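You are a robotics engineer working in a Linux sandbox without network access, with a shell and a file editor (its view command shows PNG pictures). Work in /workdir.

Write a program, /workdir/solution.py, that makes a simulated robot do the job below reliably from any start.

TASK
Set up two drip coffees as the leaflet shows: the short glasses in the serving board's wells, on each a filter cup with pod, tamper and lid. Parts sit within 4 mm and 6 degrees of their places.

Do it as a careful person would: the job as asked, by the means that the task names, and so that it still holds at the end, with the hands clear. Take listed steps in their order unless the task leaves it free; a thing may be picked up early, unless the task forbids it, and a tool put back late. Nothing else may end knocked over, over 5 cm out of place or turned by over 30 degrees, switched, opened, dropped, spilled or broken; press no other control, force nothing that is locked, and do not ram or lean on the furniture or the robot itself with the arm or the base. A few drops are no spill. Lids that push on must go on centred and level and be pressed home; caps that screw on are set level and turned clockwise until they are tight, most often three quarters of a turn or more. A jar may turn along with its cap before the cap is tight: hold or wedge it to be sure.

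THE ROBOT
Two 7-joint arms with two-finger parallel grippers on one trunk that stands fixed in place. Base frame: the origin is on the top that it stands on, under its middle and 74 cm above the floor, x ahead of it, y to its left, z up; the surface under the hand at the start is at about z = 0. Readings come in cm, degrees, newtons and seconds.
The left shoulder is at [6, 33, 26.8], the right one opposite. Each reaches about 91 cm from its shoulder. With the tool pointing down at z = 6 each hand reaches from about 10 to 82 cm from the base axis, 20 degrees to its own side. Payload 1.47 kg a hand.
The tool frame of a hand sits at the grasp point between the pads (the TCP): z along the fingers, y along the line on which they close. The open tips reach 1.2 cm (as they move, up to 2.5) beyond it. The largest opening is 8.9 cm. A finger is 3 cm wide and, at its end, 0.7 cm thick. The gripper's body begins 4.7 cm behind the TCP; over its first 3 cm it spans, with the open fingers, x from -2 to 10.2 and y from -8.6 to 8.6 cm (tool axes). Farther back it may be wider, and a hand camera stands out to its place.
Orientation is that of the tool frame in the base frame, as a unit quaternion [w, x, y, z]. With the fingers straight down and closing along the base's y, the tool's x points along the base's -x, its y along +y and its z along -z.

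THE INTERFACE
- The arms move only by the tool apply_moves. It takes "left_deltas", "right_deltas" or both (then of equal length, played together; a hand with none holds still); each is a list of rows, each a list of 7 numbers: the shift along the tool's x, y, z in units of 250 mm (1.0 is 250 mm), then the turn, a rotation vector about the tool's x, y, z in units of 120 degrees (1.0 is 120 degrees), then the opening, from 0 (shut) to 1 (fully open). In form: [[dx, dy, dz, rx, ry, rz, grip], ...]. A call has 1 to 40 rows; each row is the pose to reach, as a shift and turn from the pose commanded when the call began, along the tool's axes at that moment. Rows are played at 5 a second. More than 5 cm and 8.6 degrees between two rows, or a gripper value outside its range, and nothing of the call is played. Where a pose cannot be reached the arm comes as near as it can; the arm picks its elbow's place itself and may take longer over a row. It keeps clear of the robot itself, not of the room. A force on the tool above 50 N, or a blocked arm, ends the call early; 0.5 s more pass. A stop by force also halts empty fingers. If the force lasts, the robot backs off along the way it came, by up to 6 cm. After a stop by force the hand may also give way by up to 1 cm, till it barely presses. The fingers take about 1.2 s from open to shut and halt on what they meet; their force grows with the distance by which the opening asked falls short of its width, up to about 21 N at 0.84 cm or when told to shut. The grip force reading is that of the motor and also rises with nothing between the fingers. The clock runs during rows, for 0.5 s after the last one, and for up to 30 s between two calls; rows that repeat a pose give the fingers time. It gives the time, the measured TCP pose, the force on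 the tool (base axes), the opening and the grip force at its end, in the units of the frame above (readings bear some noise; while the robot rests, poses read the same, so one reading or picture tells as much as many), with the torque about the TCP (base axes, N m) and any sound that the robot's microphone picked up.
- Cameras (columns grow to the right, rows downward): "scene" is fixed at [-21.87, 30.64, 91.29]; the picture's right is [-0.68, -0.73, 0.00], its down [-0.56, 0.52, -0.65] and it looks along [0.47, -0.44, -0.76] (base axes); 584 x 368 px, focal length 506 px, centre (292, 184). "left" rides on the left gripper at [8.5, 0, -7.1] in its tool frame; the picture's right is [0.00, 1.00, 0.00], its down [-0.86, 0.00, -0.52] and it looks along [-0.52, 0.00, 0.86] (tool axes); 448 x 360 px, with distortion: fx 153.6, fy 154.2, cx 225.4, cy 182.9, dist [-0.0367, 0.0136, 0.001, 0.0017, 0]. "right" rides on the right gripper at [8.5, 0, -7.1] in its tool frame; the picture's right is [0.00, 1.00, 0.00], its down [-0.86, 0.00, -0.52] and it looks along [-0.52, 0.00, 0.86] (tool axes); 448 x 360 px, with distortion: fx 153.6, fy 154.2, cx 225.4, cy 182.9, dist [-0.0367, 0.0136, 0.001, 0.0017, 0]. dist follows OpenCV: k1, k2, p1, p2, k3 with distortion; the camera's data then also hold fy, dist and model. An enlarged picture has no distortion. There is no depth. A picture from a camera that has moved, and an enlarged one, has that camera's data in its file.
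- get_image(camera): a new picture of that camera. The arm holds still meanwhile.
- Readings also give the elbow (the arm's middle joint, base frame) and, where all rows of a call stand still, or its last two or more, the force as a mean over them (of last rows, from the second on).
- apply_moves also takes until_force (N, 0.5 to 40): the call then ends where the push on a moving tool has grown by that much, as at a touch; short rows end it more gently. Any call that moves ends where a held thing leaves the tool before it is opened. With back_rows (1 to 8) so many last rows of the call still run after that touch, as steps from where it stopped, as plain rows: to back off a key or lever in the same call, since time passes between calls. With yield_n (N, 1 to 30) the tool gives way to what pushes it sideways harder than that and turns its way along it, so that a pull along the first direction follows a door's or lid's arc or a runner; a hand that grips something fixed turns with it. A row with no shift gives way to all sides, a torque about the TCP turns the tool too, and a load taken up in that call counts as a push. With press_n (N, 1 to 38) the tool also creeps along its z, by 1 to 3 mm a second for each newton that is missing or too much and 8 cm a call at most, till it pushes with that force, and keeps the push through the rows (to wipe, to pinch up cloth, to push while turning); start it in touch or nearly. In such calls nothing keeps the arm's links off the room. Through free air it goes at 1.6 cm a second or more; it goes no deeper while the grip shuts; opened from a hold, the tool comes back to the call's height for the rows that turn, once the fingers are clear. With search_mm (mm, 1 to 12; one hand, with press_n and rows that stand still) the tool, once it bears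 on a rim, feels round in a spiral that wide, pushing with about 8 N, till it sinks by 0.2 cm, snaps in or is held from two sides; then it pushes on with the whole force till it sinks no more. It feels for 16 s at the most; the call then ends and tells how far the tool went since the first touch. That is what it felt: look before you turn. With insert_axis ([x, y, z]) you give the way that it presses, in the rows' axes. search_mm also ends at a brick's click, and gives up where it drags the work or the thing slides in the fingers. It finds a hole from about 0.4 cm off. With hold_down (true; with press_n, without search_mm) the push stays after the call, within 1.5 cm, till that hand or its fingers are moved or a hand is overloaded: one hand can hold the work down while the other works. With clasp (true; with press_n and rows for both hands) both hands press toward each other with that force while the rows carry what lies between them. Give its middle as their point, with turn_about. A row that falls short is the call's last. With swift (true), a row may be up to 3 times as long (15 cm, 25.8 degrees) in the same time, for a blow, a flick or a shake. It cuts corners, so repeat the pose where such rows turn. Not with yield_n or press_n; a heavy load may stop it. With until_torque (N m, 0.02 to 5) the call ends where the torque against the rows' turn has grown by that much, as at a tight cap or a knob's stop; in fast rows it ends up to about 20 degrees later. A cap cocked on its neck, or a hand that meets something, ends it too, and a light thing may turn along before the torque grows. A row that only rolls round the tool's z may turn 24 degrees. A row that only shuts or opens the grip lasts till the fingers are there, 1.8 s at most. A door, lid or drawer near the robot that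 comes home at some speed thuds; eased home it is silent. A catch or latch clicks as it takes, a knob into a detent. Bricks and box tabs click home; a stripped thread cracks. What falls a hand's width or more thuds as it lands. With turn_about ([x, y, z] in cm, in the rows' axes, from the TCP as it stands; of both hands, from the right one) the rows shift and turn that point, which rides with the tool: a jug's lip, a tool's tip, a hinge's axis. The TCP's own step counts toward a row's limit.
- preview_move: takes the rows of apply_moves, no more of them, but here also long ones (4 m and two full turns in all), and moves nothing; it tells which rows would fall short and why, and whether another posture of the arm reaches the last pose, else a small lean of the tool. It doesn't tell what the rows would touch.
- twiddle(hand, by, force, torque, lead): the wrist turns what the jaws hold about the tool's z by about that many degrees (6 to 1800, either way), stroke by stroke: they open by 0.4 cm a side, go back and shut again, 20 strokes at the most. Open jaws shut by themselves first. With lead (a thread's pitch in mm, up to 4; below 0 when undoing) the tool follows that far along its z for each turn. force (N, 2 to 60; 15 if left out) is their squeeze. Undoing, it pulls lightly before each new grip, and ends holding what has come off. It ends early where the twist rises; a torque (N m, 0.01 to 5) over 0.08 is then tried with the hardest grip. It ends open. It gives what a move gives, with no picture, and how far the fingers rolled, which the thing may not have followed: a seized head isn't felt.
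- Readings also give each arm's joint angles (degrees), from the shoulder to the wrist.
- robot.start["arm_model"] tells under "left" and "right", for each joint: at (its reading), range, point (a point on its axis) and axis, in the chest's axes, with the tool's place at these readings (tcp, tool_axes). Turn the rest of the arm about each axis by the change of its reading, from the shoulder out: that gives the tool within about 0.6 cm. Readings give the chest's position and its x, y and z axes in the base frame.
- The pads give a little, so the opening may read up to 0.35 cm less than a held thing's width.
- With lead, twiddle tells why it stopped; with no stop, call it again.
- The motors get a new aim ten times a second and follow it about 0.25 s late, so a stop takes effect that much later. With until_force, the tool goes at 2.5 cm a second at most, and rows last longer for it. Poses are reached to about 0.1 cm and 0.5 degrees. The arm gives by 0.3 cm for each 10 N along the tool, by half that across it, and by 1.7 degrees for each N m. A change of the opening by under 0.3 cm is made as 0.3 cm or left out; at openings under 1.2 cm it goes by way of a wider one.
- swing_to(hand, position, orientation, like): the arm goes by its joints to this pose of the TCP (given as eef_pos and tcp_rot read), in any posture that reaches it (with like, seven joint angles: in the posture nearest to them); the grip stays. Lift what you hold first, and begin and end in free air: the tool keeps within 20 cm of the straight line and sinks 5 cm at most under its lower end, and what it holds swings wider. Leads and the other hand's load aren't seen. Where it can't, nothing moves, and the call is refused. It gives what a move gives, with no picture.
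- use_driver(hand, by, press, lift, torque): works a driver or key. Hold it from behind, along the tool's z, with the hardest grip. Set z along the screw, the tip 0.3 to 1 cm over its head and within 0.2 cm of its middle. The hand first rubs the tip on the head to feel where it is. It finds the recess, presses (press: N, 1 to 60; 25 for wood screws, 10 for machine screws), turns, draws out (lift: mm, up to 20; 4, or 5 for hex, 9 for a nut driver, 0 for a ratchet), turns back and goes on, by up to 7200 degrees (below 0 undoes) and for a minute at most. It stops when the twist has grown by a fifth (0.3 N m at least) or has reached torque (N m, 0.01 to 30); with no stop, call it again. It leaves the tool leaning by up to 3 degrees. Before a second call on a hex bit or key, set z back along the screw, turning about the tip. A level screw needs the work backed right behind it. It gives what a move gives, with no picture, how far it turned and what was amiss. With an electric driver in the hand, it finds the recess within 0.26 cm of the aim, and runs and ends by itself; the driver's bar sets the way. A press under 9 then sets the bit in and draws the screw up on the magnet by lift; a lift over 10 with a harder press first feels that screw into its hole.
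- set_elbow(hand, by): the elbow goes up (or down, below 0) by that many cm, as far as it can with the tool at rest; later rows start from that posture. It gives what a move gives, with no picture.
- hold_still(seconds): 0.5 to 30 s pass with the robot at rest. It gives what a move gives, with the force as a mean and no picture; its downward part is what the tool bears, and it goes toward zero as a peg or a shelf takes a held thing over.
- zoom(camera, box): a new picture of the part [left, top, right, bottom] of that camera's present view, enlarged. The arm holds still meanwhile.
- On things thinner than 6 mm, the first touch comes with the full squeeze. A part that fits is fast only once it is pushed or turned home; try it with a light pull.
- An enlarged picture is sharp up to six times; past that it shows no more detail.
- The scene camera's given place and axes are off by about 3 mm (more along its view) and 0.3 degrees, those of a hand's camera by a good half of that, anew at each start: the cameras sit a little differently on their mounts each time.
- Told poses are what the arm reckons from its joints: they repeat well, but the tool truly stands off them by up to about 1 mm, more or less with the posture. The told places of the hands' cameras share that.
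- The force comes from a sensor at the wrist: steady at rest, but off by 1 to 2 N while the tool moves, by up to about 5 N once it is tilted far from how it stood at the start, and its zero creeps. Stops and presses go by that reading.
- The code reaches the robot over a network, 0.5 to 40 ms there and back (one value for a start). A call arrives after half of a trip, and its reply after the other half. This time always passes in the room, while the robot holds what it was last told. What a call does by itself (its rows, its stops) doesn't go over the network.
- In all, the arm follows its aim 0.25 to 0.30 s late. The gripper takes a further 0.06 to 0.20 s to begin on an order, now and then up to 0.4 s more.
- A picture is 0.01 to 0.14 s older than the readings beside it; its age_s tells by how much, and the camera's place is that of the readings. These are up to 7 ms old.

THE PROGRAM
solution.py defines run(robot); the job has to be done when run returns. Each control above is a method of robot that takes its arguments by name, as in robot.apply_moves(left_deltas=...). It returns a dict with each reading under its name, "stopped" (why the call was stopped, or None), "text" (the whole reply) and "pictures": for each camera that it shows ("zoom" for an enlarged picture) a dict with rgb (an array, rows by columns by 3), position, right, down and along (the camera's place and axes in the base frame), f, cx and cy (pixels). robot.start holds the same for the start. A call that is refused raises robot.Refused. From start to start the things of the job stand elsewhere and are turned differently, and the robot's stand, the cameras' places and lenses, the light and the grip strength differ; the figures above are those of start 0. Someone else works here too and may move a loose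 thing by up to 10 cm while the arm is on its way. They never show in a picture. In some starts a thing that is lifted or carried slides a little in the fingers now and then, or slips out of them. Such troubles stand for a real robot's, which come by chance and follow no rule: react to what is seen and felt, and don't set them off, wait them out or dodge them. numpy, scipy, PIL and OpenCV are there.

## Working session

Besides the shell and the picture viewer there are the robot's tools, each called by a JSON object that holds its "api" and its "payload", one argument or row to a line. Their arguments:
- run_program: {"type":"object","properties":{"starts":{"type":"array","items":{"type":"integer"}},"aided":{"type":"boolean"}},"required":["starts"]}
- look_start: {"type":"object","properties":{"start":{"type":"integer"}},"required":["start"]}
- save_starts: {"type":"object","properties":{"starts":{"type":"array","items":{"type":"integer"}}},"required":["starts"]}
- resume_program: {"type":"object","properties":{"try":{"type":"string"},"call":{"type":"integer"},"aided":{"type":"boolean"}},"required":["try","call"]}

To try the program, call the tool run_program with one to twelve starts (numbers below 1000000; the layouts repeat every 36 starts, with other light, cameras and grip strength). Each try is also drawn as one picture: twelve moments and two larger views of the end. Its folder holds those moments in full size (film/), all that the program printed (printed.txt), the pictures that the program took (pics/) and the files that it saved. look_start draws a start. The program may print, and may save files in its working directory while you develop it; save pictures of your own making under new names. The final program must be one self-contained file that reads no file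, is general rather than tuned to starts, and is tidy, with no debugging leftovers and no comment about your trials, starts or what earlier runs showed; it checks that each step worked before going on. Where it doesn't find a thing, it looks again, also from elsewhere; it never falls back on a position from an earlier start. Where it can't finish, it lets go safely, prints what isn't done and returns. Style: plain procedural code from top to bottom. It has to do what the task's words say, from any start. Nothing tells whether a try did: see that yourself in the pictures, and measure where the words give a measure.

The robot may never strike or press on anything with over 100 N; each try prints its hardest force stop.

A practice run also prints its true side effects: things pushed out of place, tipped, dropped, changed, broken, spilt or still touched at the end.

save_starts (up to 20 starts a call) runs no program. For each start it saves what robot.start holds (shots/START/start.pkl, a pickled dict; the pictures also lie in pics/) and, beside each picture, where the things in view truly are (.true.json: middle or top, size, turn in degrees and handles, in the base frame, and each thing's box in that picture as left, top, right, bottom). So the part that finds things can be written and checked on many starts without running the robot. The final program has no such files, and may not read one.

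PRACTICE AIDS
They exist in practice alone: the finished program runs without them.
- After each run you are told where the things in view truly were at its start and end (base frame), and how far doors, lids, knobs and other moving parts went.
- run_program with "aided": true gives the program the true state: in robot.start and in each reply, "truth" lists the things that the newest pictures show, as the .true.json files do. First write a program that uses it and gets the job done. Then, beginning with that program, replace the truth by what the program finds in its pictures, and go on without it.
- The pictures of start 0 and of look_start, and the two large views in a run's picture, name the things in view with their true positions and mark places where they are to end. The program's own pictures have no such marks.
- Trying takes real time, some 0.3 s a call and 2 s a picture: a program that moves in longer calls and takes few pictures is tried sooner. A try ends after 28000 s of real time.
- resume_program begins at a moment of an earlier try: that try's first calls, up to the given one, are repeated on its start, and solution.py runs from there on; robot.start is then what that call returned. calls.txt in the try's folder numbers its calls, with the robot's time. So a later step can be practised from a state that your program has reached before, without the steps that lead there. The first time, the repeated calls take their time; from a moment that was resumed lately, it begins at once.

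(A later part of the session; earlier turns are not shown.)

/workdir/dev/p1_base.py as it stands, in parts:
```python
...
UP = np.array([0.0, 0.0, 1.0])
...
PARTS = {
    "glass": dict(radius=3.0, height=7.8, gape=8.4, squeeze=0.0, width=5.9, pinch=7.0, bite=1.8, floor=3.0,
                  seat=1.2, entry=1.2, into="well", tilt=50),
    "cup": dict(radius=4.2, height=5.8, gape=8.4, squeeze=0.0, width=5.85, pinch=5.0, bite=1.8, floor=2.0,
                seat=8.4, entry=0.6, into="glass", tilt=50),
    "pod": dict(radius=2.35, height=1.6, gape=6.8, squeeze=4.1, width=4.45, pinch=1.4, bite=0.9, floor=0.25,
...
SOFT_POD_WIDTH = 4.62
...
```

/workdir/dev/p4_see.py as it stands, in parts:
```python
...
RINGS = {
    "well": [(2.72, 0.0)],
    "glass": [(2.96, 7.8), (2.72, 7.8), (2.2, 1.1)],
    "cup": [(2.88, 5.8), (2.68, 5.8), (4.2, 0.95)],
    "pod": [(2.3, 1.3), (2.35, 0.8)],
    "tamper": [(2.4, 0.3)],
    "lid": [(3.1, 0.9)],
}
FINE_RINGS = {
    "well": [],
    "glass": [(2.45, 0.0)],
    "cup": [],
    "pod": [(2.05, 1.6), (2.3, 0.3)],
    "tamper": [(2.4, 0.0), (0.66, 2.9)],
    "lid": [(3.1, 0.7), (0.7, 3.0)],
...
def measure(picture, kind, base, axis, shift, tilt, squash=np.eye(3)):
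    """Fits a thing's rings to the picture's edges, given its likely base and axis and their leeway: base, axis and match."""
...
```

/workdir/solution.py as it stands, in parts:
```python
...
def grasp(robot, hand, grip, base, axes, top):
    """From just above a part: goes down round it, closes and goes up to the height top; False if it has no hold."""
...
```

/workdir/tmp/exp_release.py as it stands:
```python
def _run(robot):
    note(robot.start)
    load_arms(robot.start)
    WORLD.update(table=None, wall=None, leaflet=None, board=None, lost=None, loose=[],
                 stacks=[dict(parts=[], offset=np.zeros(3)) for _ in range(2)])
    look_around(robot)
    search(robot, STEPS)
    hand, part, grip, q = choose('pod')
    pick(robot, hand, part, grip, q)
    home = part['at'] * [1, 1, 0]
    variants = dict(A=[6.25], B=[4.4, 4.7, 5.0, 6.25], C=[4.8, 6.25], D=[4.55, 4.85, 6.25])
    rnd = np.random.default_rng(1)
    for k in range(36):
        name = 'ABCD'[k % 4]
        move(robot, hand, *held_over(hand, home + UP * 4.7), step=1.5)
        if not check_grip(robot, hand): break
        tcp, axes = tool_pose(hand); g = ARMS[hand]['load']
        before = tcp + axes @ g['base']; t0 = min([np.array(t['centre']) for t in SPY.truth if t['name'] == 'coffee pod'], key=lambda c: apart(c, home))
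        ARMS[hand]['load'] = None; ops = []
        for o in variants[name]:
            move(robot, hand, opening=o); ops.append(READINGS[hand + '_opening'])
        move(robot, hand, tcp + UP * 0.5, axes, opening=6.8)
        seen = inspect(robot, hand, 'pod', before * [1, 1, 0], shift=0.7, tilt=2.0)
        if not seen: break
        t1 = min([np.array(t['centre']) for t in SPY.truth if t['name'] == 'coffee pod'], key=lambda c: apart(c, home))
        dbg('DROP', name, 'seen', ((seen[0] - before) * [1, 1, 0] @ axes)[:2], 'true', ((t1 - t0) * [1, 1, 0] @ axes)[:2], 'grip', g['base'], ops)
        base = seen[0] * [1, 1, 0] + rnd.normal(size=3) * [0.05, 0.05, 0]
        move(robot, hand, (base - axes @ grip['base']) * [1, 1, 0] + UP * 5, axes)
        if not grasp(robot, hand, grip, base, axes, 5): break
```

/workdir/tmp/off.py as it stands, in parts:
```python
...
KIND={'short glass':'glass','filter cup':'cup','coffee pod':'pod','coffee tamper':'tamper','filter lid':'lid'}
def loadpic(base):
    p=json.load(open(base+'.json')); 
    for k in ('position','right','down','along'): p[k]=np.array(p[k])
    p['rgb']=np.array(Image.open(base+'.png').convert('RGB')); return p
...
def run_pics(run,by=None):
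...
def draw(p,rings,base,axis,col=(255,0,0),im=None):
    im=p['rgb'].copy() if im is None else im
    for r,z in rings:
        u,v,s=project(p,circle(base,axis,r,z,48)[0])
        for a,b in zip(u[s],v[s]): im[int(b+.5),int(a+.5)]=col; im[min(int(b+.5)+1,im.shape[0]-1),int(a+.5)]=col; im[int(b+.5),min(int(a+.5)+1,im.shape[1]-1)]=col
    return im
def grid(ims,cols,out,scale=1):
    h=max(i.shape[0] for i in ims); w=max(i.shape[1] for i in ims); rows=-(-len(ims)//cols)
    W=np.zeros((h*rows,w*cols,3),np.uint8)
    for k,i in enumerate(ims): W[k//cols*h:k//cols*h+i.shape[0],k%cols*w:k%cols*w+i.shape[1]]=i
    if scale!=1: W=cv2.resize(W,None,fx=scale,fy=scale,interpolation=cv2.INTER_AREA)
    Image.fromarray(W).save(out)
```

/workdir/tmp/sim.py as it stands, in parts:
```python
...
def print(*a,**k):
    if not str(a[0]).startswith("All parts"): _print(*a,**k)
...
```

```bash
cd /workdir && cat > tmp/v1.py <<'EOF'
exec(open('/workdir/tmp/off.py').read())
ims=[]
for run,ns in (('runs/018_start58',(86,)),('runs/018_start56',(70,)),('runs/018_start59',(93,)),('runs/018_start53',(78,))):
    for x,p in run_pics(run,['check_grip']):
        if x['n'] in ns:
            f=x['fit']; print(p['rgb'].shape,p['f'])
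            ims.append(draw(p,RINGS['tamper']+FINE_RINGS['tamper'],np.array(f['found']),np.array(f['direction'])))
grid(ims,2,'tmp/v1.png',1.5)
EOF
python3 tmp/v1.py
```

```text
(358, 448, 3) 616.0
(358, 448, 3) 609.7
(358, 448, 3) 616.6
(358, 448, 3) 595.8
```

View /workdir/tmp/v1.png

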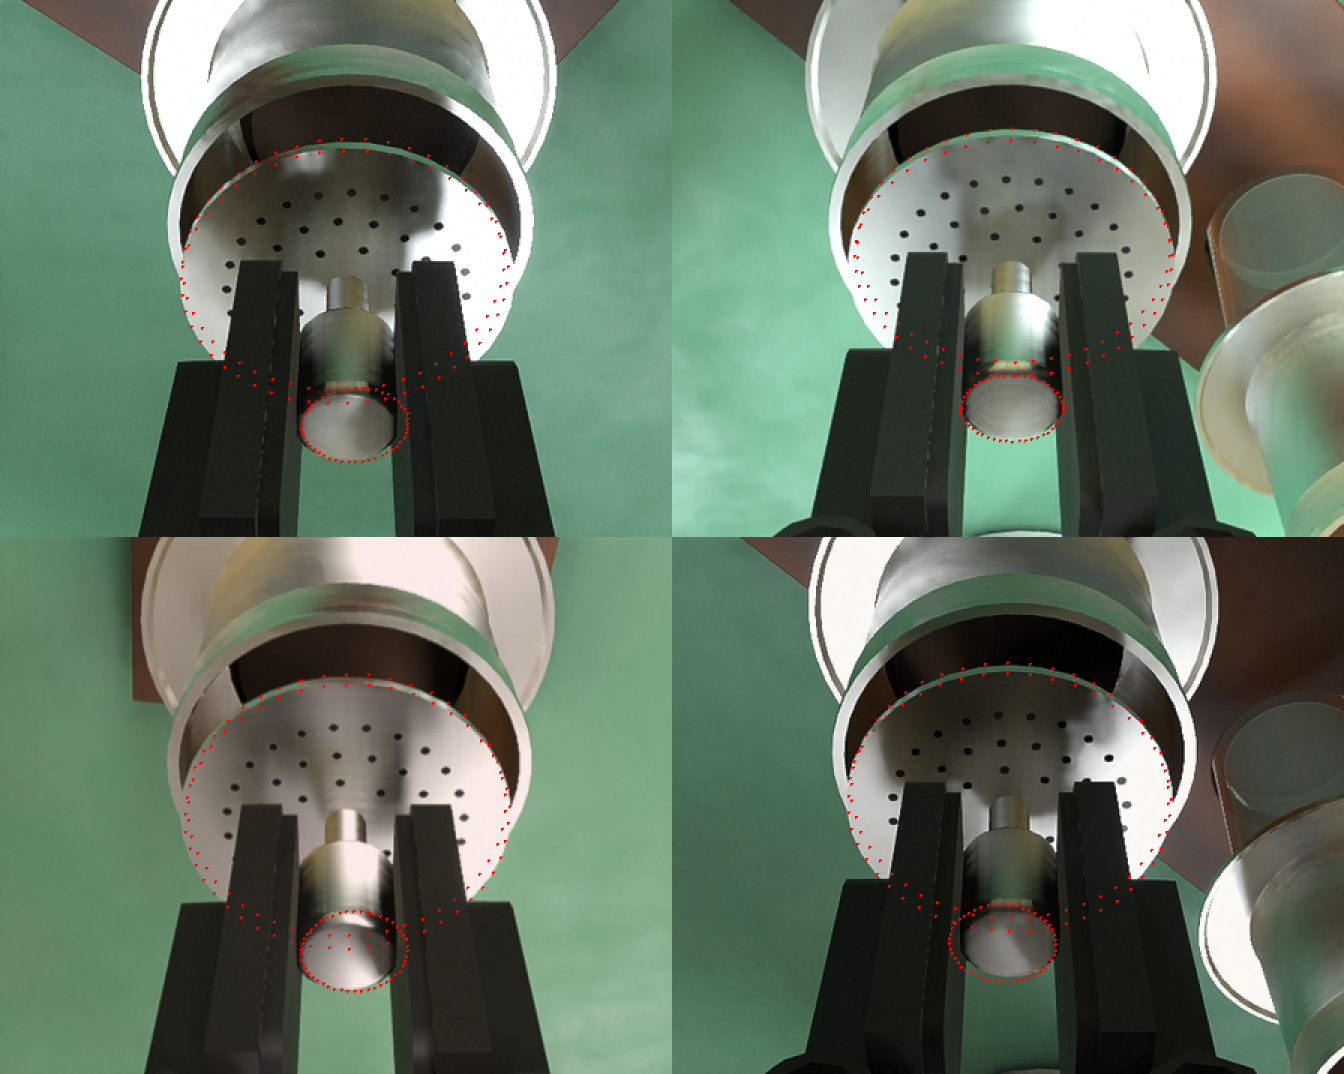

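```bash
cd /workdir && cat > tmp/ringfit.py <<'EOF'
import os
os.environ['OMP_NUM_THREADS']=os.environ['OPENBLAS_NUM_THREADS']='1'
exec(open('/workdir/tmp/off.py').read())
import collections, multiprocessing
cv2.setNumThreads(1)
np.set_printoptions(precision=3,suppress=True,linewidth=200)
SEAT=dict(well=2.4,glass=1.2,cup=8.4,pod=9.2,tamper=10.8,lid=13.5)
def gather(kind,runs):
    out=[]
    for d in runs:
        P=json.load(open(d+'/pics.json')); errs=collections.defaultdict(list); mine=[]
        files=sorted(glob.glob(f'{d}/pics/*_zoom.png'),key=lambda f:int(os.path.basename(f).split('_')[0]))
        for p,fn in zip(P,files):
            f=p.get('fit')
            if not f or f['match']<0.3 or f['kind']=='well': continue
            k=f['kind']; at=np.array(f['found'])
            c=[t for t in p['truth'] if KIND.get(t['name'])==k]
            if not c: continue
            t=min(c,key=lambda t:np.linalg.norm(np.array(t['centre'][:2])-at[:2]))
            if t['tilt']>1: continue
            ctx='held' if p['load']==k and 'check_grip' in p['by'] else 'stack' if 'set_in' in p['by'] else 'table'
            true=np.array([*t['centre'][:2],SEAT[k] if ctx=='stack' else 0 if ctx=='table' else t['centre'][2]-PARTS[k]['height']/2])
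            w,x,y,zz=p['rot']; A=Rotation.from_quat([x,y,zz,w]).as_matrix(); yy=A[:2,1]/np.linalg.norm(A[:2,1]); F=np.array([[-yy[1],yy[0],0],[*yy,0],[0,0,1]])
            if np.linalg.norm(at-true)>0.9: continue
            if ctx=='stack' and k in('glass','cup'): errs[p['hand']].append(F@(at-true)+UP*dict(glass=0.1,cup=0)[k])
            if k==kind: mine.append((p,fn,ctx,true,F,A))
        for p,fn,ctx,true,F,A in mine:
            if len(errs[p['hand']])>=4: out.append(dict(p=p,pic=loadpic(fn[:-4]),ctx=ctx,true=true,F=F,A=A,mean=np.mean(errs[p['hand']],0),run=d))
    return out
def one(a):
    i,kind,rings,fine=a; RINGS[kind],FINE_RINGS[kind]=rings,fine; s=S[i]; f=s['p']['fit']
    sh,ti=dict(held=(0.35,3.5),stack=(0.4,4.0),table=(0.4,2.0))[s['ctx']]
    n=max(1-s['p']['opening']/SOFT_POD_WIDTH,0) if kind=='pod' and s['ctx']=='held' else 0
    b,ax,m=measure(s['pic'],kind,np.array(f['base']),np.array(f['axis']),sh,ti,np.eye(3)-n*np.outer(s['A'][:,1],s['A'][:,1]))
    return [*(s['F']@(b-s['true'])-s['mean']),*(np.degrees(s['F']@ax)[:2]),m]
if __name__=='__main__':
    kind=sys.argv[1]; S=gather(kind,sorted(glob.glob('runs/018*')+glob.glob('runs/013*')))
    with multiprocessing.Pool(2) as pool:
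        for rings,fine in [(RINGS[kind],FINE_RINGS[kind])]+eval(sys.argv[2]):
            E=np.array(pool.map(one,[(i,kind,rings,fine) for i in range(len(S))])); print(rings,fine)
            for ctx in('held','stack','table'):
                e=E[[s['ctx']==ctx for s in S]]; print('   ',ctx,len(e),'mean',e.mean(0),'sd',e.std(0),'maxxy',np.hypot(e[:,0],e[:,1]).max().round(2),'minmatch',e[:,5].min().round(2),flush=True)
EOF
time python3 tmp/ringfit.py tamper "[([(2.4,0.15)],[(2.4,0.0),(0.56,2.9)]), ([(2.38,0.15)],[(2.38,0.0),(0.56,2.9),(0.68,1.4)]), ([(2.4,0.15)],[(0.56,2.9)])]"
```

```text
[(2.4, 0.3)] [(2.4, 0.0), (0.66, 2.9)]
    held 104 mean [-0.045  0.011 -0.154  0.636 -0.019  0.453] sd [0.088 0.043 0.116 1.695 1.701 0.033] maxxy 0.28 minmatch 0.37
    stack 47 mean [-0.021  0.012  0.031  0.074 -0.063  0.68 ] sd [0.046 0.039 0.053 0.715 0.707 0.027] maxxy 0.14 minmatch 0.64
    table 53 mean [ 0.02   0.016 -0.078  1.211 -0.008  0.706] sd [0.057 0.041 0.055 0.433 0.196 0.032] maxxy 0.19 minmatch 0.65
[(2.4, 0.15)] [(2.4, 0.0), (0.56, 2.9)]
    held 104 mean [-0.045  0.014 -0.006  2.18   0.022  0.574] sd [0.102 0.048 0.095 0.924 0.551 0.03 ] maxxy 0.56 minmatch 0.47
    stack 47 mean [-0.021  0.013  0.177  0.053  0.24   0.752] sd [0.045 0.038 0.054 0.604 0.559 0.034] maxxy 0.14 minmatch 0.64
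    table 53 mean [-0.022  0.018  0.021  1.567 -0.019  0.713] sd [0.073 0.042 0.075 0.584 0.321 0.026] maxxy 0.23 minmatch 0.61
[(2.38, 0.15)] [(2.38, 0.0), (0.56, 2.9), (0.68, 1.4)]
    held 104 mean [-0.035  0.017  0.004  1.894 -0.028  0.474] sd [0.11  0.055 0.14  1.149 0.909 0.035] maxxy 0.49 minmatch 0.39
    stack 47 mean [-0.017  0.014  0.288  0.08   0.13   0.64 ] sd [0.047 0.041 0.092 0.624 0.624 0.028] maxxy 0.14 minmatch 0.59
    table 53 mean [ 0.014  0.019  0.102  1.647 -0.051  0.604] sd [0.073 0.04  0.094 0.58  0.384 0.034] maxxy 0.3 minmatch 0.5
[(2.4, 0.15)] [(0.56, 2.9)]
    held 104 mean [0.002 0.013 0.019 1.936 0.036 0.594] sd [0.093 0.046 0.101 0.975 0.523 0.034] maxxy 0.35 minmatch 0.47
    stack 47 mean [-0.021  0.013  0.177  0.053  0.24   0.752] sd [0.045 0.038 0.054 0.604 0.559 0.034] maxxy 0.14 minmatch 0.64
    table 53 mean [ 0.007  0.017  0.055  1.488 -0.001  0.74 ] sd [0.061 0.041 0.072 0.585 0.357 0.033] maxxy 0.18 minmatch 0.65
real	0m34.624s
user	1m3.200s
sys	0m3.175s
```

```bash
cd /workdir && sed -i "s/sh,ti=dict(held=(0.35,3.5),stack=(0.4,4.0),table=(0.4,2.0))\[s\['ctx'\]\]/sh,ti=dict(held=(0.35,3.5),stack=(0.4,4.0),table=(0.4,2.0))[s['ctx']]; ti*=float(os.environ.get('T',1))/" tmp/ringfit.py && cat > tmp/v1.py <<'EOF'
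exec(open('/workdir/tmp/off.py').read())
ims=[]
for run,ns in (('runs/018_start58',(84,)),('runs/018_start53',(76,))):
    for x,p in run_pics(run,['check_grip']):
        if x['n'] in ns: ims.append(p['rgb'][60:330,90:360])
grid(ims,2,'tmp/v1.png',3)
EOF
python3 tmp/v1.py; T=0.05 python3 tmp/ringfit.py tamper "[([(2.4,0.15)],[(0.56,2.9)]), ([(2.4,0.2)],[(0.56,2.9)]), ([(2.4,0.1)],[(0.56,2.9)]), ([(2.4,0.15)],[(2.4,0.0),(0.56,2.9)]), ([(2.4,0.15)],[(0.52,2.9)]),([(2.4,0.15)],[(0.6,2.9)])]"
```

```text
[(2.4, 0.3)] [(2.4, 0.0), (0.66, 2.9)]
    held 104 mean [-0.016  0.011 -0.103 -0.004  0.009  0.419] sd [0.083 0.044 0.115 0.174 0.182 0.035] maxxy 0.21 minmatch 0.35
    stack 47 mean [-0.022  0.012  0.051  0.004 -0.016  0.666] sd [0.046 0.038 0.054 0.052 0.065 0.036] maxxy 0.14 minmatch 0.57
    table 53 mean [ 0.038  0.015 -0.103  0.051 -0.002  0.631] sd [0.077 0.041 0.082 0.022 0.016 0.042] maxxy 0.38 minmatch 0.57
[(2.4, 0.15)] [(0.56, 2.9)]
    held 104 mean [ 0.029  0.014 -0.04   0.044  0.009  0.55 ] sd [0.075 0.041 0.094 0.175 0.183 0.044] maxxy 0.2 minmatch 0.42
    stack 47 mean [-0.021  0.017  0.199  0.017  0.041  0.715] sd [0.046 0.036 0.049 0.127 0.096 0.038] maxxy 0.14 minmatch 0.62
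    table 53 mean [ 0.062  0.019  0.042  0.044 -0.007  0.618] sd [0.132 0.043 0.159 0.027 0.019 0.04 ] maxxy 0.34 minmatch 0.5
[(2.4, 0.2)] [(0.56, 2.9)]
    held 104 mean [ 0.057  0.013 -0.015  0.048  0.018  0.572] sd [0.086 0.041 0.085 0.171 0.175 0.043] maxxy 0.35 minmatch 0.43
    stack 47 mean [-0.021  0.016  0.145  0.005  0.03   0.717] sd [0.046 0.036 0.046 0.127 0.101 0.039] maxxy 0.14 minmatch 0.62
    table 53 mean [ 0.053  0.017  0.028  0.053 -0.006  0.679] sd [0.087 0.042 0.087 0.031 0.025 0.037] maxxy 0.4 minmatch 0.54
[(2.4, 0.1)] [(0.56, 2.9)]
    held 104 mean [-0.005  0.014 -0.067  0.04   0.011  0.53 ] sd [0.07  0.041 0.11  0.173 0.18  0.044] maxxy 0.22 minmatch 0.41
    stack 47 mean [-0.019  0.017  0.241  0.016  0.037  0.713] sd [0.046 0.036 0.05  0.108 0.101 0.036] maxxy 0.14 minmatch 0.63
    table 53 mean [ 0.104  0.017  0.092  0.022 -0.001  0.583] sd [0.16  0.045 0.194 0.024 0.015 0.042] maxxy 0.36 minmatch 0.49
[(2.4, 0.15)] [(2.4, 0.0), (0.56, 2.9)]
    held 104 mean [-0.041  0.014 -0.098  0.038  0.008  0.524] sd [0.094 0.042 0.103 0.172 0.174 0.038] maxxy 0.49 minmatch 0.42
    stack 47 mean [-0.021  0.017  0.199  0.017  0.041  0.715] sd [0.046 0.036 0.049 0.127 0.096 0.038] maxxy 0.14 minmatch 0.62
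    table 53 mean [ 0.095  0.014  0.098  0.033 -0.004  0.601] sd [0.166 0.043 0.178 0.025 0.019 0.041] maxxy 0.39 minmatch 0.49
[(2.4, 0.15)] [(0.52, 2.9)]
    held 104 mean [0.065 0.012 0.046 0.059 0.001 0.469] sd [0.074 0.041 0.121 0.171 0.178 0.043] maxxy 0.23 minmatch 0.37
    stack 47 mean [-0.023  0.014  0.229 -0.014  0.007  0.659] sd [0.048 0.036 0.063 0.081 0.088 0.037] maxxy 0.14 minmatch 0.58
    table 53 mean [0.174 0.017 0.21  0.031 0.008 0.612] sd [0.205 0.044 0.169 0.029 0.023 0.039] maxxy 0.78 minmatch 0.49
[(2.4, 0.15)] [(0.6, 2.9)]
    held 104 mean [-0.023  0.016 -0.09  -0.011 -0.002  0.492] sd [0.104 0.048 0.111 0.168 0.186 0.025] maxxy 0.5 minmatch 0.43
    stack 47 mean [-0.019  0.013  0.173  0.033  0.007  0.718] sd [0.049 0.04  0.052 0.076 0.084 0.031] maxxy 0.14 minmatch 0.65
    table 53 mean [ 0.05   0.019  0.067  0.034 -0.002  0.578] sd [0.129 0.043 0.122 0.03  0.018 0.042] maxxy 0.6 minmatch 0.52
```

View /workdir/tmp/v1.png

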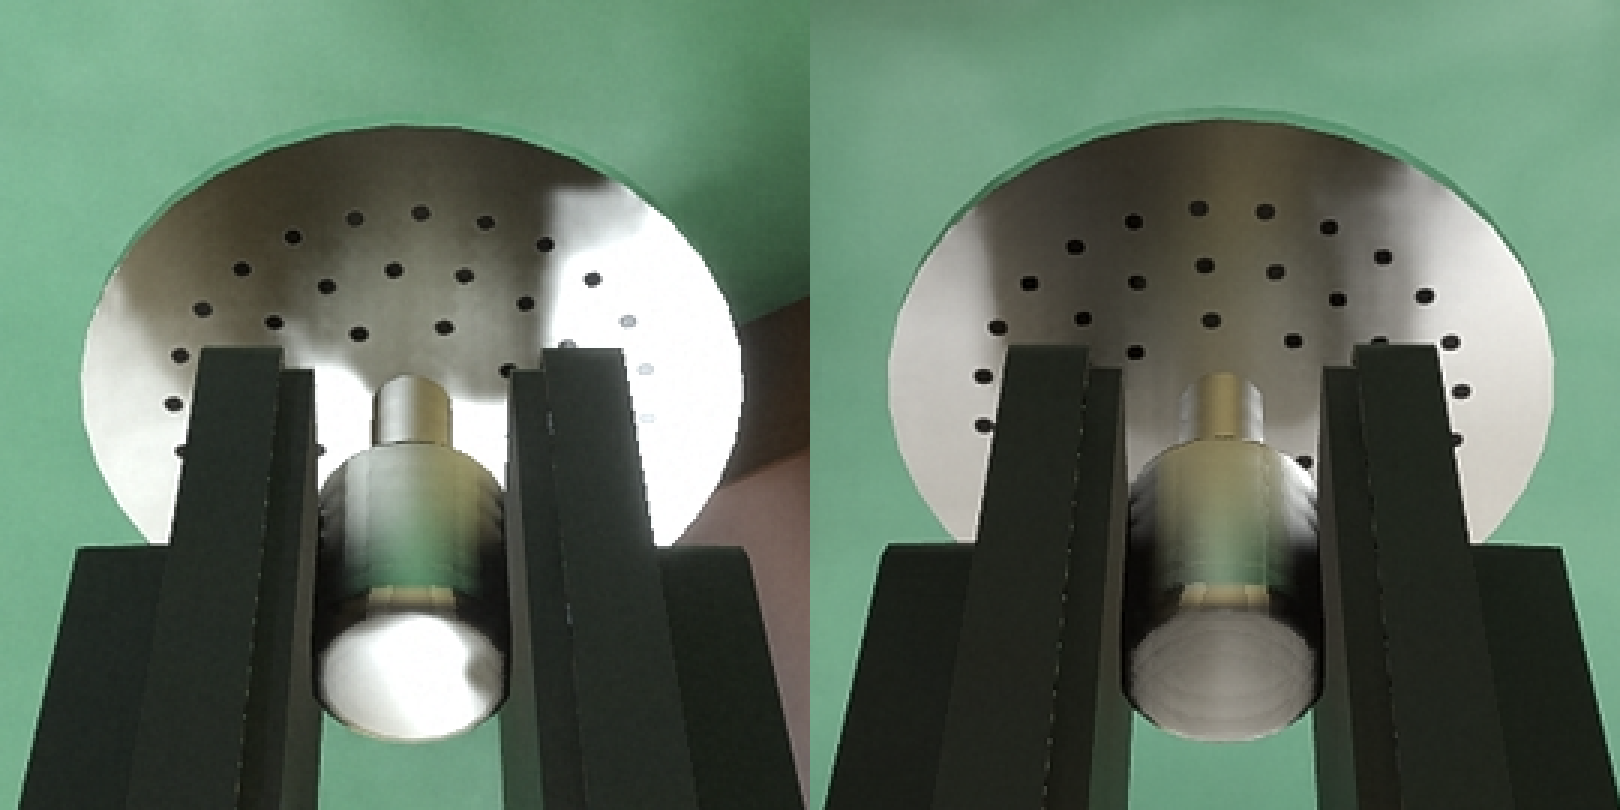

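```bash
cd /workdir && T=1 python3 tmp/ringfit.py tamper "[([(2.4,0.3)],[(0.56,2.9)]), ([(2.4,0.25)],[(0.56,2.9)]), ([(2.4,0.35)],[(0.56,2.9)]), ([(2.4,0.3)],[(2.4,0.15),(0.56,2.9)]), ([(2.4,0.3)],[(0.57,2.9)]),([(2.4,0.3)],[(0.55,2.9)]),([(2.39,0.3)],[(0.56,2.9),(0.68,1.5)])]" | tail -28
```

```text
[(2.4, 0.3)] [(0.56, 2.9)]
    held 104 mean [ 0.076  0.012 -0.008  0.244  0.081  0.622] sd [0.089 0.04  0.068 0.557 0.271 0.055] maxxy 0.27 minmatch 0.46
    stack 47 mean [-0.021  0.013  0.043 -0.     0.253  0.761] sd [0.046 0.039 0.05  0.653 0.621 0.035] maxxy 0.14 minmatch 0.64
    table 53 mean [ 0.058  0.017  0.005 -0.027  0.025  0.771] sd [0.057 0.042 0.062 0.354 0.352 0.049] maxxy 0.18 minmatch 0.68
[(2.4, 0.25)] [(0.56, 2.9)]
    held 104 mean [0.053 0.012 0.004 0.836 0.068 0.62 ] sd [0.088 0.04  0.069 0.673 0.289 0.045] maxxy 0.28 minmatch 0.47
    stack 47 mean [-0.021  0.013  0.085  0.01   0.27   0.758] sd [0.046 0.038 0.05  0.647 0.603 0.035] maxxy 0.14 minmatch 0.64
    table 53 mean [0.038 0.017 0.019 0.495 0.001 0.767] sd [0.061 0.042 0.065 0.404 0.35  0.044] maxxy 0.18 minmatch 0.68
[(2.4, 0.35)] [(0.56, 2.9)]
    held 104 mean [ 0.087  0.012 -0.033 -0.384  0.072  0.616] sd [0.082 0.04  0.071 0.475 0.271 0.065] maxxy 0.33 minmatch 0.45
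    stack 47 mean [-0.022  0.012  0.004  0.013  0.273  0.762] sd [0.046 0.039 0.052 0.657 0.646 0.035] maxxy 0.14 minmatch 0.64
    table 53 mean [ 0.079  0.017 -0.01  -0.568  0.042  0.764] sd [0.057 0.042 0.054 0.407 0.352 0.054] maxxy 0.19 minmatch 0.68
[(2.4, 0.3)] [(2.4, 0.15), (0.56, 2.9)]
    held 104 mean [ 0.027  0.012 -0.04   0.412  0.071  0.622] sd [0.058 0.04  0.048 0.489 0.278 0.045] maxxy 0.2 minmatch 0.46
    stack 47 mean [-0.021  0.013  0.043 -0.     0.253  0.761] sd [0.046 0.039 0.05  0.653 0.621 0.035] maxxy 0.14 minmatch 0.64
    table 53 mean [ 0.026  0.017 -0.027  0.104  0.038  0.751] sd [0.056 0.042 0.06  0.374 0.362 0.032] maxxy 0.18 minmatch 0.69
[(2.4, 0.3)] [(0.57, 2.9)]
    held 104 mean [ 0.067  0.012 -0.027 -0.019  0.06   0.61 ] sd [0.087 0.04  0.073 0.51  0.314 0.054] maxxy 0.28 minmatch 0.48
    stack 47 mean [-0.02   0.012  0.027  0.062  0.203  0.746] sd [0.046 0.039 0.056 0.6   0.505 0.031] maxxy 0.14 minmatch 0.66
    table 53 mean [ 0.056  0.017  0.    -0.121 -0.068  0.769] sd [0.057 0.042 0.06  0.353 0.429 0.039] maxxy 0.21 minmatch 0.68
[(2.4, 0.3)] [(0.55, 2.9)]
    held 104 mean [0.083 0.012 0.015 0.465 0.083 0.618] sd [0.091 0.04  0.085 0.609 0.272 0.057] maxxy 0.27 minmatch 0.44
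    stack 47 mean [-0.022  0.013  0.068  0.015  0.266  0.762] sd [0.046 0.039 0.05  0.648 0.634 0.035] maxxy 0.14 minmatch 0.64
    table 53 mean [ 0.06   0.017  0.009  0.075 -0.031  0.765] sd [0.058 0.041 0.05  0.434 0.337 0.058] maxxy 0.18 minmatch 0.66
[(2.39, 0.3)] [(0.56, 2.9), (0.68, 1.5)]
    held 104 mean [0.066 0.012 0.003 0.499 0.06  0.514] sd [0.086 0.041 0.07  0.566 0.266 0.044] maxxy 0.31 minmatch 0.4
    stack 47 mean [-0.019  0.013  0.093  0.011  0.186  0.655] sd [0.046 0.04  0.058 0.653 0.594 0.029] maxxy 0.14 minmatch 0.59
    table 53 mean [0.082 0.017 0.048 0.075 0.02  0.655] sd [0.057 0.042 0.064 0.349 0.324 0.036] maxxy 0.21 minmatch 0.56
```

```bash
cd /workdir && sed -i 's/"tamper": \[(2.4, 0.0), (0.66, 2.9)\]/"tamper": [(2.4, 0.15), (0.56, 2.9)]/' dev/p4_see.py && python3 tmp/ringfit.py tamper "[([(2.4,0.3)],[(2.4,0.12),(0.56,2.9)]), ([(2.4,0.3)],[(2.4,0.18),(0.56,2.9)])]"; cat > tmp/v1.py <<'EOF'
exec(open('/workdir/tmp/off.py').read())
ims=[];done=set()
for x,p in run_pics('runs/018_start56',['insert']):
    f=x['fit']; k=f['kind']
    if k in done or k=='tamper': continue
    done.add(k); ims.append(draw(p,RINGS[k]+FINE_RINGS[k],np.array(f['found']),np.array(f['direction'])))
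grid(ims,2,'tmp/v1.png',1.8)
EOF
python3 tmp/v1.py
```

```text
[(2.4, 0.3)] [(2.4, 0.15), (0.56, 2.9)]
    held 104 mean [ 0.027  0.012 -0.04   0.412  0.071  0.622] sd [0.058 0.04  0.048 0.489 0.278 0.045] maxxy 0.2 minmatch 0.46
    stack 47 mean [-0.021  0.013  0.043 -0.     0.253  0.761] sd [0.046 0.039 0.05  0.653 0.621 0.035] maxxy 0.14 minmatch 0.64
    table 53 mean [ 0.026  0.017 -0.027  0.104  0.038  0.751] sd [0.056 0.042 0.06  0.374 0.362 0.032] maxxy 0.18 minmatch 0.69
[(2.4, 0.3)] [(2.4, 0.12), (0.56, 2.9)]
    held 104 mean [ 0.015  0.011 -0.046  0.514  0.077  0.623] sd [0.059 0.04  0.054 0.482 0.283 0.045] maxxy 0.2 minmatch 0.46
    stack 47 mean [-0.021  0.013  0.043 -0.     0.253  0.761] sd [0.046 0.039 0.05  0.653 0.621 0.035] maxxy 0.14 minmatch 0.64
    table 53 mean [ 0.017  0.017 -0.038  0.123  0.017  0.738] sd [0.055 0.042 0.058 0.377 0.354 0.031] maxxy 0.18 minmatch 0.68
[(2.4, 0.3)] [(2.4, 0.18), (0.56, 2.9)]
    held 104 mean [ 0.04   0.012 -0.033  0.391  0.089  0.618] sd [0.064 0.04  0.053 0.52  0.269 0.042] maxxy 0.2 minmatch 0.46
    stack 47 mean [-0.021  0.013  0.043 -0.     0.253  0.761] sd [0.046 0.039 0.05  0.653 0.621 0.035] maxxy 0.14 minmatch 0.64
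    table 53 mean [ 0.034  0.017 -0.02   0.071  0.027  0.762] sd [0.056 0.041 0.06  0.366 0.364 0.034] maxxy 0.18 minmatch 0.69
```

View /workdir/tmp/v1.png

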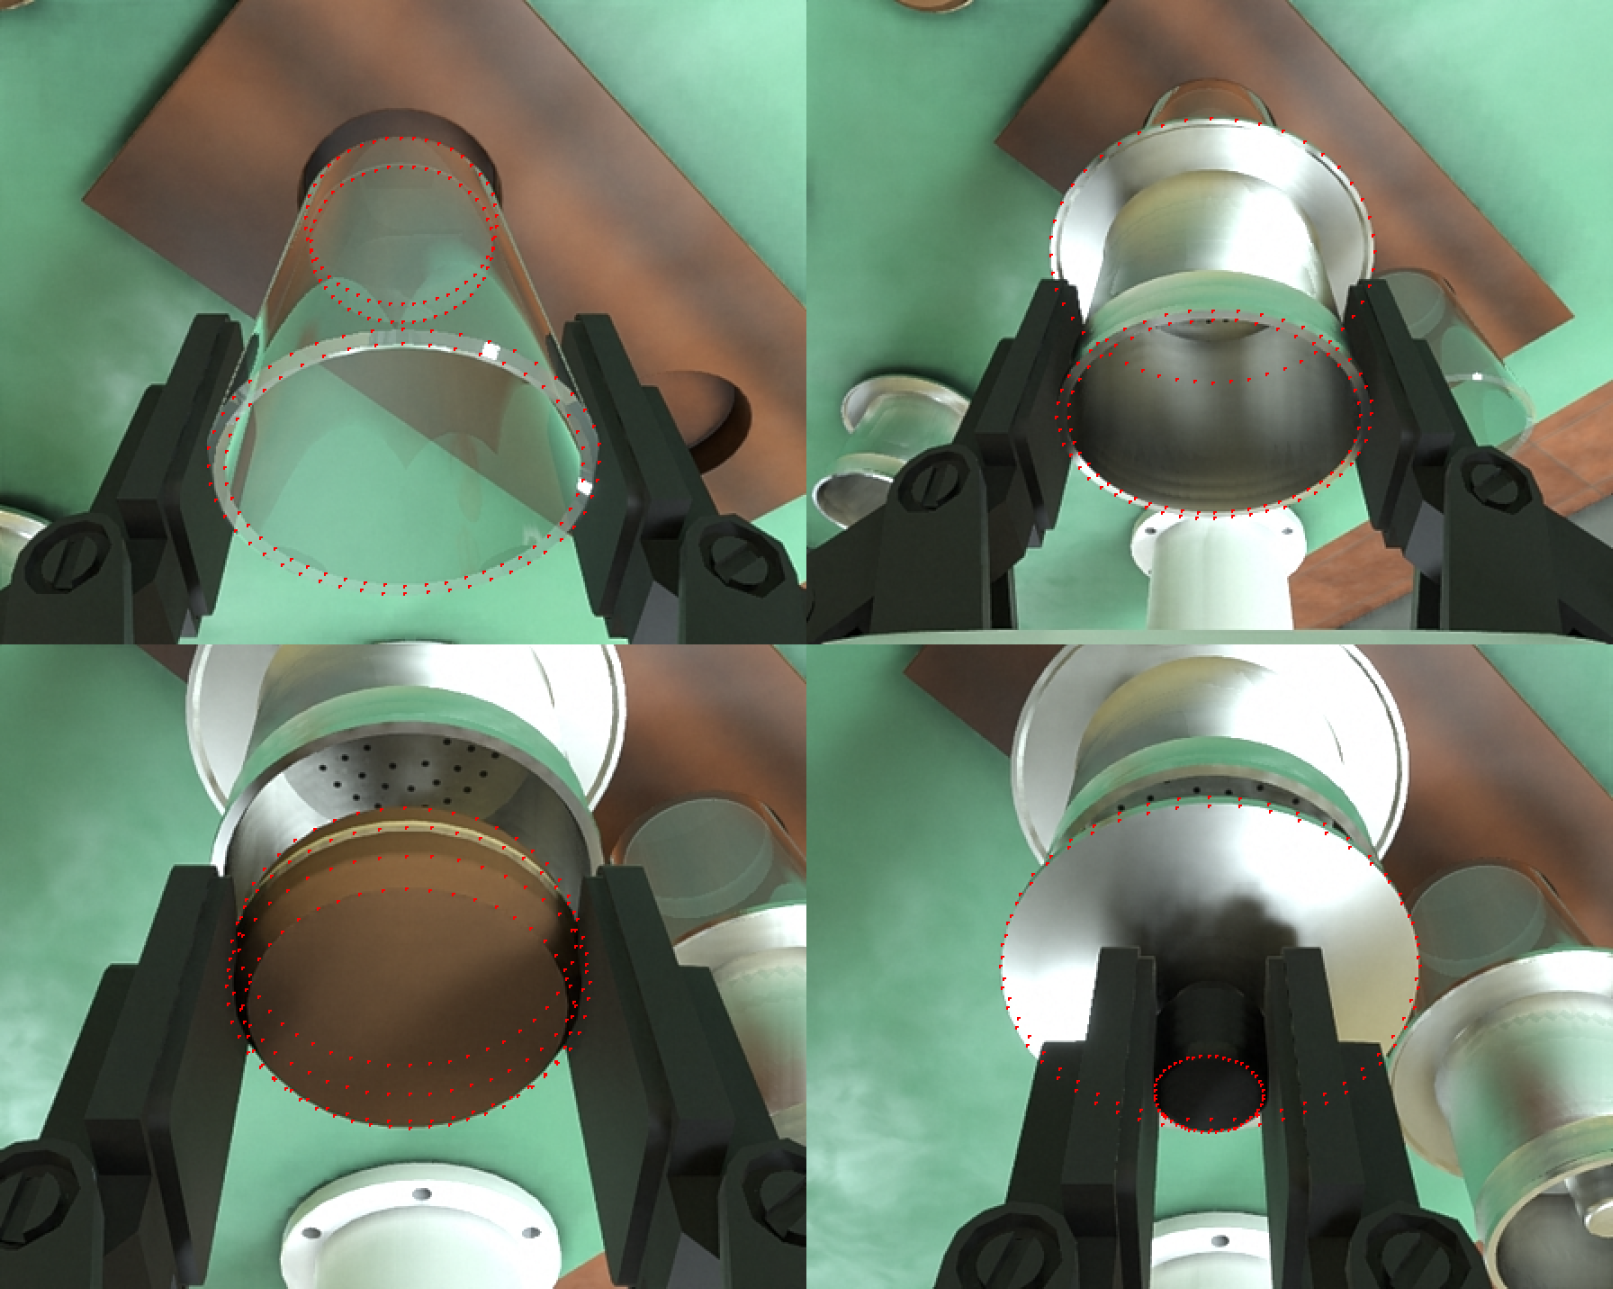

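```bash
cd /workdir && sed -i 's/(2.4, 0.15), (0.56, 2.9)/(2.4, 0.12), (0.56, 2.9)/' dev/p4_see.py && cat > tmp/ringopt.py <<'EOF'
src=open('/workdir/tmp/ringfit.py').read().split("if __name__")[0]; exec(src)
kind=sys.argv[1]; S=gather(kind,sorted(glob.glob('runs/018*')+glob.glob('runs/013*')))[::2 if kind in('cup','glass') else 1]
ctx=np.array([s['ctx'] for s in S]); nr=len(RINGS[kind])
with multiprocessing.Pool(2) as pool:
    def ev(R):
        L=[tuple(np.round(r,3).tolist()) for r in R]
        E=np.array(pool.map(one,[(i,kind,L[:nr],L[nr:]) for i in range(len(S))]))
        rms=lambda c,j:np.sqrt((E[ctx==c][:,j]**2).mean())
        return 2*rms('held',0)+0.5*rms('table',0)+rms('stack',0)+rms('stack',1)+0.2*rms('held',2)+0.1*rms('stack',2)-0.5*E[:,5].mean(),E,L
    R=np.array(RINGS[kind]+FINE_RINGS[kind],float); best,E,L=ev(R)
    def show():
        print(round(best,4),L)
        for c in('held','stack','table'): e=E[ctx==c]; print('   ',c,len(e),'mean',e.mean(0),'sd',e.std(0),'maxxy',np.hypot(e[:,0],e[:,1]).max().round(2),'minmatch',e[:,5].min().round(2),flush=True)
    show()
    for i in range(len(R)):
        for j,step in ((0,0.02),(1,0.05)):
            if j==1 and R[i,1] in (0,PARTS[kind]['height']): continue
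            for sgn in (1,-1):
                moved=False
                while True:
                    T=R.copy(); T[i,j]+=sgn*step; v,e,l=ev(T)
                    if v<best-0.002: best,E,L,R,moved=v,e,l,T,True
                    else: break
                if moved: break
    show()
EOF
for k in cup lid; do python3 tmp/ringopt.py $k; done
```

```text
-0.0592 [(2.88, 5.8), (2.68, 5.8), (4.2, 0.95)]
    held 48 mean [ 0.062  0.004 -0.069 -0.162  0.029  0.634] sd [0.047 0.058 0.046 0.374 0.246 0.054] maxxy 0.21 minmatch 0.53
    stack 85 mean [-0.001  0.    -0.025 -0.085 -0.306  0.723] sd [0.037 0.04  0.086 1.127 1.249 0.062] maxxy 0.21 minmatch 0.54
    table 30 mean [ 0.045 -0.008 -0.041  0.009  0.073  0.791] sd [0.062 0.035 0.041 0.167 0.144 0.037] maxxy 0.27 minmatch 0.71
-0.1205 [(2.88, 5.8), (2.68, 5.8), (4.24, 0.9)]
    held 48 mean [-0.006  0.002 -0.092  0.215  0.052  0.634] sd [0.047 0.059 0.046 0.432 0.228 0.055] maxxy 0.18 minmatch 0.52
    stack 85 mean [-0.006  0.002 -0.087 -0.002 -0.404  0.713] sd [0.036 0.036 0.086 1.203 1.264 0.059] maxxy 0.15 minmatch 0.55
    table 30 mean [-0.022 -0.006 -0.074  0.407  0.071  0.783] sd [0.055 0.034 0.038 0.182 0.157 0.037] maxxy 0.18 minmatch 0.7
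0.0134 [(3.1, 0.9), (3.1, 0.7), (0.7, 3.0)]
    held 88 mean [ 0.026  0.008 -0.173 -1.396  0.01   0.558] sd [0.055 0.046 0.046 0.932 0.678 0.021] maxxy 0.18 minmatch 0.5
    stack 44 mean [ 0.026  0.013  0.131 -0.365  0.467  0.719] sd [0.059 0.066 0.125 1.304 1.272 0.038] maxxy 0.19 minmatch 0.62
    table 44 mean [ 0.024  0.018 -0.142 -1.145 -0.038  0.71 ] sd [0.04  0.052 0.037 0.442 0.488 0.026] maxxy 0.12 minmatch 0.66
-0.0152 [(3.12, 0.9), (3.1, 0.7), (0.7, 3.0)]
    held 88 mean [-0.013  0.008 -0.228 -2.034  0.034  0.563] sd [0.044 0.045 0.046 0.857 0.627 0.024] maxxy 0.15 minmatch 0.51
    stack 44 mean [ 0.03   0.011  0.048 -0.529  0.638  0.722] sd [0.059 0.067 0.124 1.294 1.329 0.04 ] maxxy 0.2 minmatch 0.61
    table 44 mean [-0.     0.019 -0.186 -1.406 -0.038  0.717] sd [0.039 0.052 0.039 0.415 0.515 0.028] maxxy 0.11 minmatch 0.66
```

```bash
cd /workdir && for k in pod glass; do python3 tmp/ringopt.py $k; done
```

```text
-0.005 [(2.3, 1.3), (2.35, 0.8), (2.05, 1.6), (2.3, 0.3)]
    held 96 mean [ 0.015  0.011 -0.087  0.571 -0.056  0.632] sd [0.049 0.047 0.049 0.386 0.384 0.035] maxxy 0.16 minmatch 0.54
    stack 47 mean [ 0.003  0.011  0.249 -0.721 -0.072  0.863] sd [0.062 0.046 0.05  0.782 0.569 0.018] maxxy 0.17 minmatch 0.81
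    table 49 mean [ 0.16   0.02   0.106 -0.274  0.03   0.665] sd [0.066 0.051 0.055 0.381 0.123 0.034] maxxy 0.29 minmatch 0.58
-0.0746 [(2.32, 1.25), (2.33, 0.85), (2.07, 1.6), (2.3, 0.3)]
    held 96 mean [ 0.002  0.01  -0.115  0.037 -0.044  0.662] sd [0.049 0.047 0.048 0.403 0.341 0.057] maxxy 0.17 minmatch 0.54
    stack 47 mean [ 0.004  0.01   0.141 -0.934 -0.001  0.862] sd [0.066 0.045 0.053 1.091 0.639 0.02 ] maxxy 0.18 minmatch 0.8
    table 49 mean [ 0.055  0.022 -0.009 -0.137 -0.003  0.714] sd [0.052 0.051 0.04  0.312 0.169 0.025] maxxy 0.18 minmatch 0.64
0.0044 [(2.96, 7.8), (2.72, 7.8), (2.2, 1.1), (2.45, 0.0)]
    held 46 mean [-0.006  0.018 -0.126  0.149 -0.085  0.505] sd [0.063 0.046 0.059 0.331 0.385 0.046] maxxy 0.16 minmatch 0.42
    stack 31 mean [ 0.027 -0.002 -0.112 -0.232  0.031  0.673] sd [0.033 0.034 0.032 0.168 0.153 0.012] maxxy 0.11 minmatch 0.65
    table 37 mean [-0.016  0.003 -0.114  0.342  0.012  0.506] sd [0.071 0.044 0.049 0.263 0.269 0.035] maxxy 0.18 minmatch 0.45
-0.0612 [(2.98, 7.8), (2.68, 7.8), (2.2, 1.1), (2.45, 0.0)]
    held 46 mean [ 0.016  0.013 -0.096 -0.021 -0.022  0.56 ] sd [0.057 0.049 0.057 0.327 0.357 0.06 ] maxxy 0.15 minmatch 0.42
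    stack 31 mean [ 0.021 -0.001 -0.087 -0.155  0.019  0.773] sd [0.029 0.031 0.033 0.165 0.171 0.014] maxxy 0.09 minmatch 0.75
    table 37 mean [ 0.011  0.004 -0.084  0.076 -0.003  0.564] sd [0.064 0.038 0.045 0.194 0.213 0.043] maxxy 0.17 minmatch 0.49
```

```bash
cd /workdir && python3 - <<'EOF'
import re
s=open('dev/p4_see.py').read()
s=s.replace('"glass": [(2.96, 7.8), (2.72, 7.8), (2.2, 1.1)]','"glass": [(2.98, 7.8), (2.68, 7.8), (2.2, 1.1)]')
s=s.replace('(2.68, 5.8), (4.2, 0.95)]','(2.68, 5.8), (4.24, 0.9)]')
s=s.replace('"pod": [(2.3, 1.3), (2.35, 0.8)]','"pod": [(2.32, 1.25), (2.33, 0.85)]').replace('(2.05, 1.6)','(2.07, 1.6)')
s=s.replace('"lid": [(3.1, 0.9)]','"lid": [(3.12, 0.9)]')
open('dev/p4_see.py','w').write(s)
s=open('tmp/exp_release.py').read()
s=s.replace("variants = dict(A=[6.25], B=[4.4, 4.7, 5.0, 6.25], C=[4.8, 6.25], D=[4.55, 4.85, 6.25])","variants = dict(A=[6.25], C=[4.8, 6.25], E=[6.25], F=[4.8, 6.25])")
s=s.replace("range(36)","range(80)").replace("'ABCD'[k % 4]","'ACEF'[k % 4]")
s=s.replace("        if not grasp(","        base = base + UP * (0.22 if 'ACEF'[(k + 1) % 4] in 'EF' else 0)\n        if not grasp(")
open('tmp/exp_release.py','w').write(s)
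EOF
cat dev/p[0-9]_*.py dev/wrap.py tmp/exp_release.py > solution.py; python3 -m py_compile solution.py
```

```text
(no output)
```

{"api": "run_program", "payload": {
  "starts": [0,55,60],
  "aided": true
}}

```text
start 0: the program ran to its end; ended at 665 s after 628 calls; force stops 0; side effects: cf pod is still touched; picture: runs/020_start0/film.png
truly, at the start (base frame, cm): serving board middle [32.7, -3.4, 1.2], turned -79.0 degrees; short glass middle [12.6, 1.3, 3.9], turned 133.0 degrees; filter cup middle [31.4, 33.1, 2.9], turned 34.0 degrees; coffee pod middle [19.3, -9.1, 0.8], turned -12.0 degrees; coffee tamper middle [41.5, 10.0, 1.5], turned 23.0 degrees; filter lid middle [45.6, -9.4, 1.5], turned -164.0 degrees; short glass middle [16.7, -18.3, 3.9], turned -152.0 degrees; filter cup middle [36.1, -40.8, 2.9], turned -76.0 degrees; coffee pod middle [38.9, -29.5, 0.8], turned 129.0 degrees; coffee tamper middle [32.1, -21.2, 1.5], turned -157.0 degrees; filter lid middle [49.7, -28.9, 1.5], turned -73.0 degrees; coffee leaflet middle [66.4, -0.4, 13.3], turned -84.0 degrees
truly, at the end (base frame, cm): serving board middle [32.7, -3.4, 1.2], turned -79.0 degrees; short glass middle [12.6, 1.3, 3.9], turned 133.0 degrees; filter cup middle [31.4, 33.1, 2.9], turned 34.0 degrees; coffee pod middle [19.5, -9.1, 5.3], turned -4.0 degrees; coffee tamper middle [41.5, 10.0, 1.5], turned 23.0 degrees; filter lid middle [45.6, -9.4, 1.5], turned -164.0 degrees; short glass middle [16.7, -18.3, 3.9], turned -152.0 degrees; filter cup middle [36.1, -40.8, 2.9], turned -76.0 degrees; coffee pod middle [38.9, -29.5, 0.8], turned 129.0 degrees; coffee tamper middle [32.1, -21.2, 1.5], turned -157.0 degrees; filter lid middle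 [49.7, -28.9, 1.5], turned -73.0 degrees

start 55: the program ran to its end; ended at 794 s after 809 calls; force stops 0; side effects: cf pod is still touched; picture: runs/020_start55/film.png
truly, at the start (base frame, cm): serving board middle [45.2, 19.8, 1.2], turned -75.0 degrees; short glass middle [82.3, 5.5, 3.9], turned -84.0 degrees; filter cup middle [68.6, 33.9, 2.9], turned 89.0 degrees; coffee pod middle [61.2, 5.4, 0.8], turned -120.0 degrees; coffee tamper middle [86.1, -7.8, 1.5], turned 141.0 degrees; filter lid middle [63.1, -4.8, 1.5], turned 18.0 degrees; short glass middle [31.6, 5.7, 3.9], turned 70.0 degrees; filter cup middle [17.1, 8.8, 2.9], turned -115.0 degrees; coffee pod middle [25.7, -4.1, 0.8], turned -180.0 degrees; coffee tamper middle [35.6, -5.5, 1.5], turned -111.0 degrees; filter lid middle [51.1, -8.8, 1.5], turned -167.0 degrees; coffee leaflet middle [70.6, -27.3, 13.3], turned -173.0 degrees
truly, at the end (base frame, cm): serving board middle [45.2, 19.8, 1.2], turned -75.0 degrees; short glass middle [82.3, 5.5, 3.9], turned -84.0 degrees; filter cup middle [68.6, 33.9, 2.9], turned 89.0 degrees; coffee pod middle [61.5, 6.2, 2.8], turned -112.0 degrees; coffee tamper middle [86.1, -7.8, 1.5], turned 141.0 degrees; filter lid middle [63.1, -4.8, 1.5], turned 18.0 degrees; short glass middle [31.6, 5.7, 3.9], turned 70.0 degrees; filter cup middle [17.1, 8.8, 2.9], turned -115.0 degrees; coffee pod middle [25.7, -4.1, 0.8], turned -180.0 degrees; coffee tamper middle [35.6, -5.5, 1.5], turned -111.0 degrees; filter lid middle [51.1, -8.8, 1.5], turned -167.0 degrees; coffee leaflet middle [70.6, -27.3, 13.3], turned -173.0 degrees

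start 60: the program ran to its end; ended at 785 s after 797 calls; force stops 0; side effects: cf pod is still touched; picture: runs/020_start60/film.png
truly, at the start (base frame, cm): serving board middle [38.3, -17.7, 1.2], turned -34.0 degrees; short glass middle [28.4, 7.9, 3.9], turned -82.0 degrees; filter cup middle [19.2, -7.9, 2.9], turned -58.0 degrees; coffee pod middle [12.2, 6.4, 0.8], turned -84.0 degrees; coffee tamper middle [23.8, -22.5, 1.5], turned 8.0 degrees; filter lid middle [42.1, 0.1, 1.5], turned 39.0 degrees; short glass middle [37.7, -38.6, 3.9], turned 44.0 degrees; filter cup middle [32.6, -53.6, 2.9], turned -11.0 degrees; coffee pod middle [74.6, -29.1, 0.8], turned -122.0 degrees; coffee tamper middle [67.6, -26.0, 1.5], turned -45.0 degrees; filter lid middle [52.8, -11.4, 1.5], turned 161.0 degrees; coffee leaflet middle [59.8, 7.2, 13.3], turned -37.0 degrees
truly, at the end (base frame, cm): serving board middle [38.3, -17.7, 1.2], turned -34.0 degrees; short glass middle [28.4, 7.9, 3.9], turned -82.0 degrees; filter cup middle [19.2, -7.9, 2.9], turned -58.0 degrees; coffee pod middle [12.2, 6.4, 0.8], turned -84.0 degrees; coffee tamper middle [23.8, -22.5, 1.5], turned 8.0 degrees; filter lid middle [42.1, 0.1, 1.5], turned 39.0 degrees; short glass middle [37.7, -38.6, 3.9], turned 44.0 degrees; filter cup middle [32.6, -53.6, 2.9], turned -11.0 degrees; coffee pod middle [74.5, -28.8, 3.0], turned -119.0 degrees; coffee tamper middle [67.6, -26.0, 1.5], turned -45.0 degrees; filter lid middle [52.8, -11.4, 1.5], turned 161.0 degrees; coffee leaflet middle [59.8, 7.2, 13.3], turned -37.0 degrees
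```

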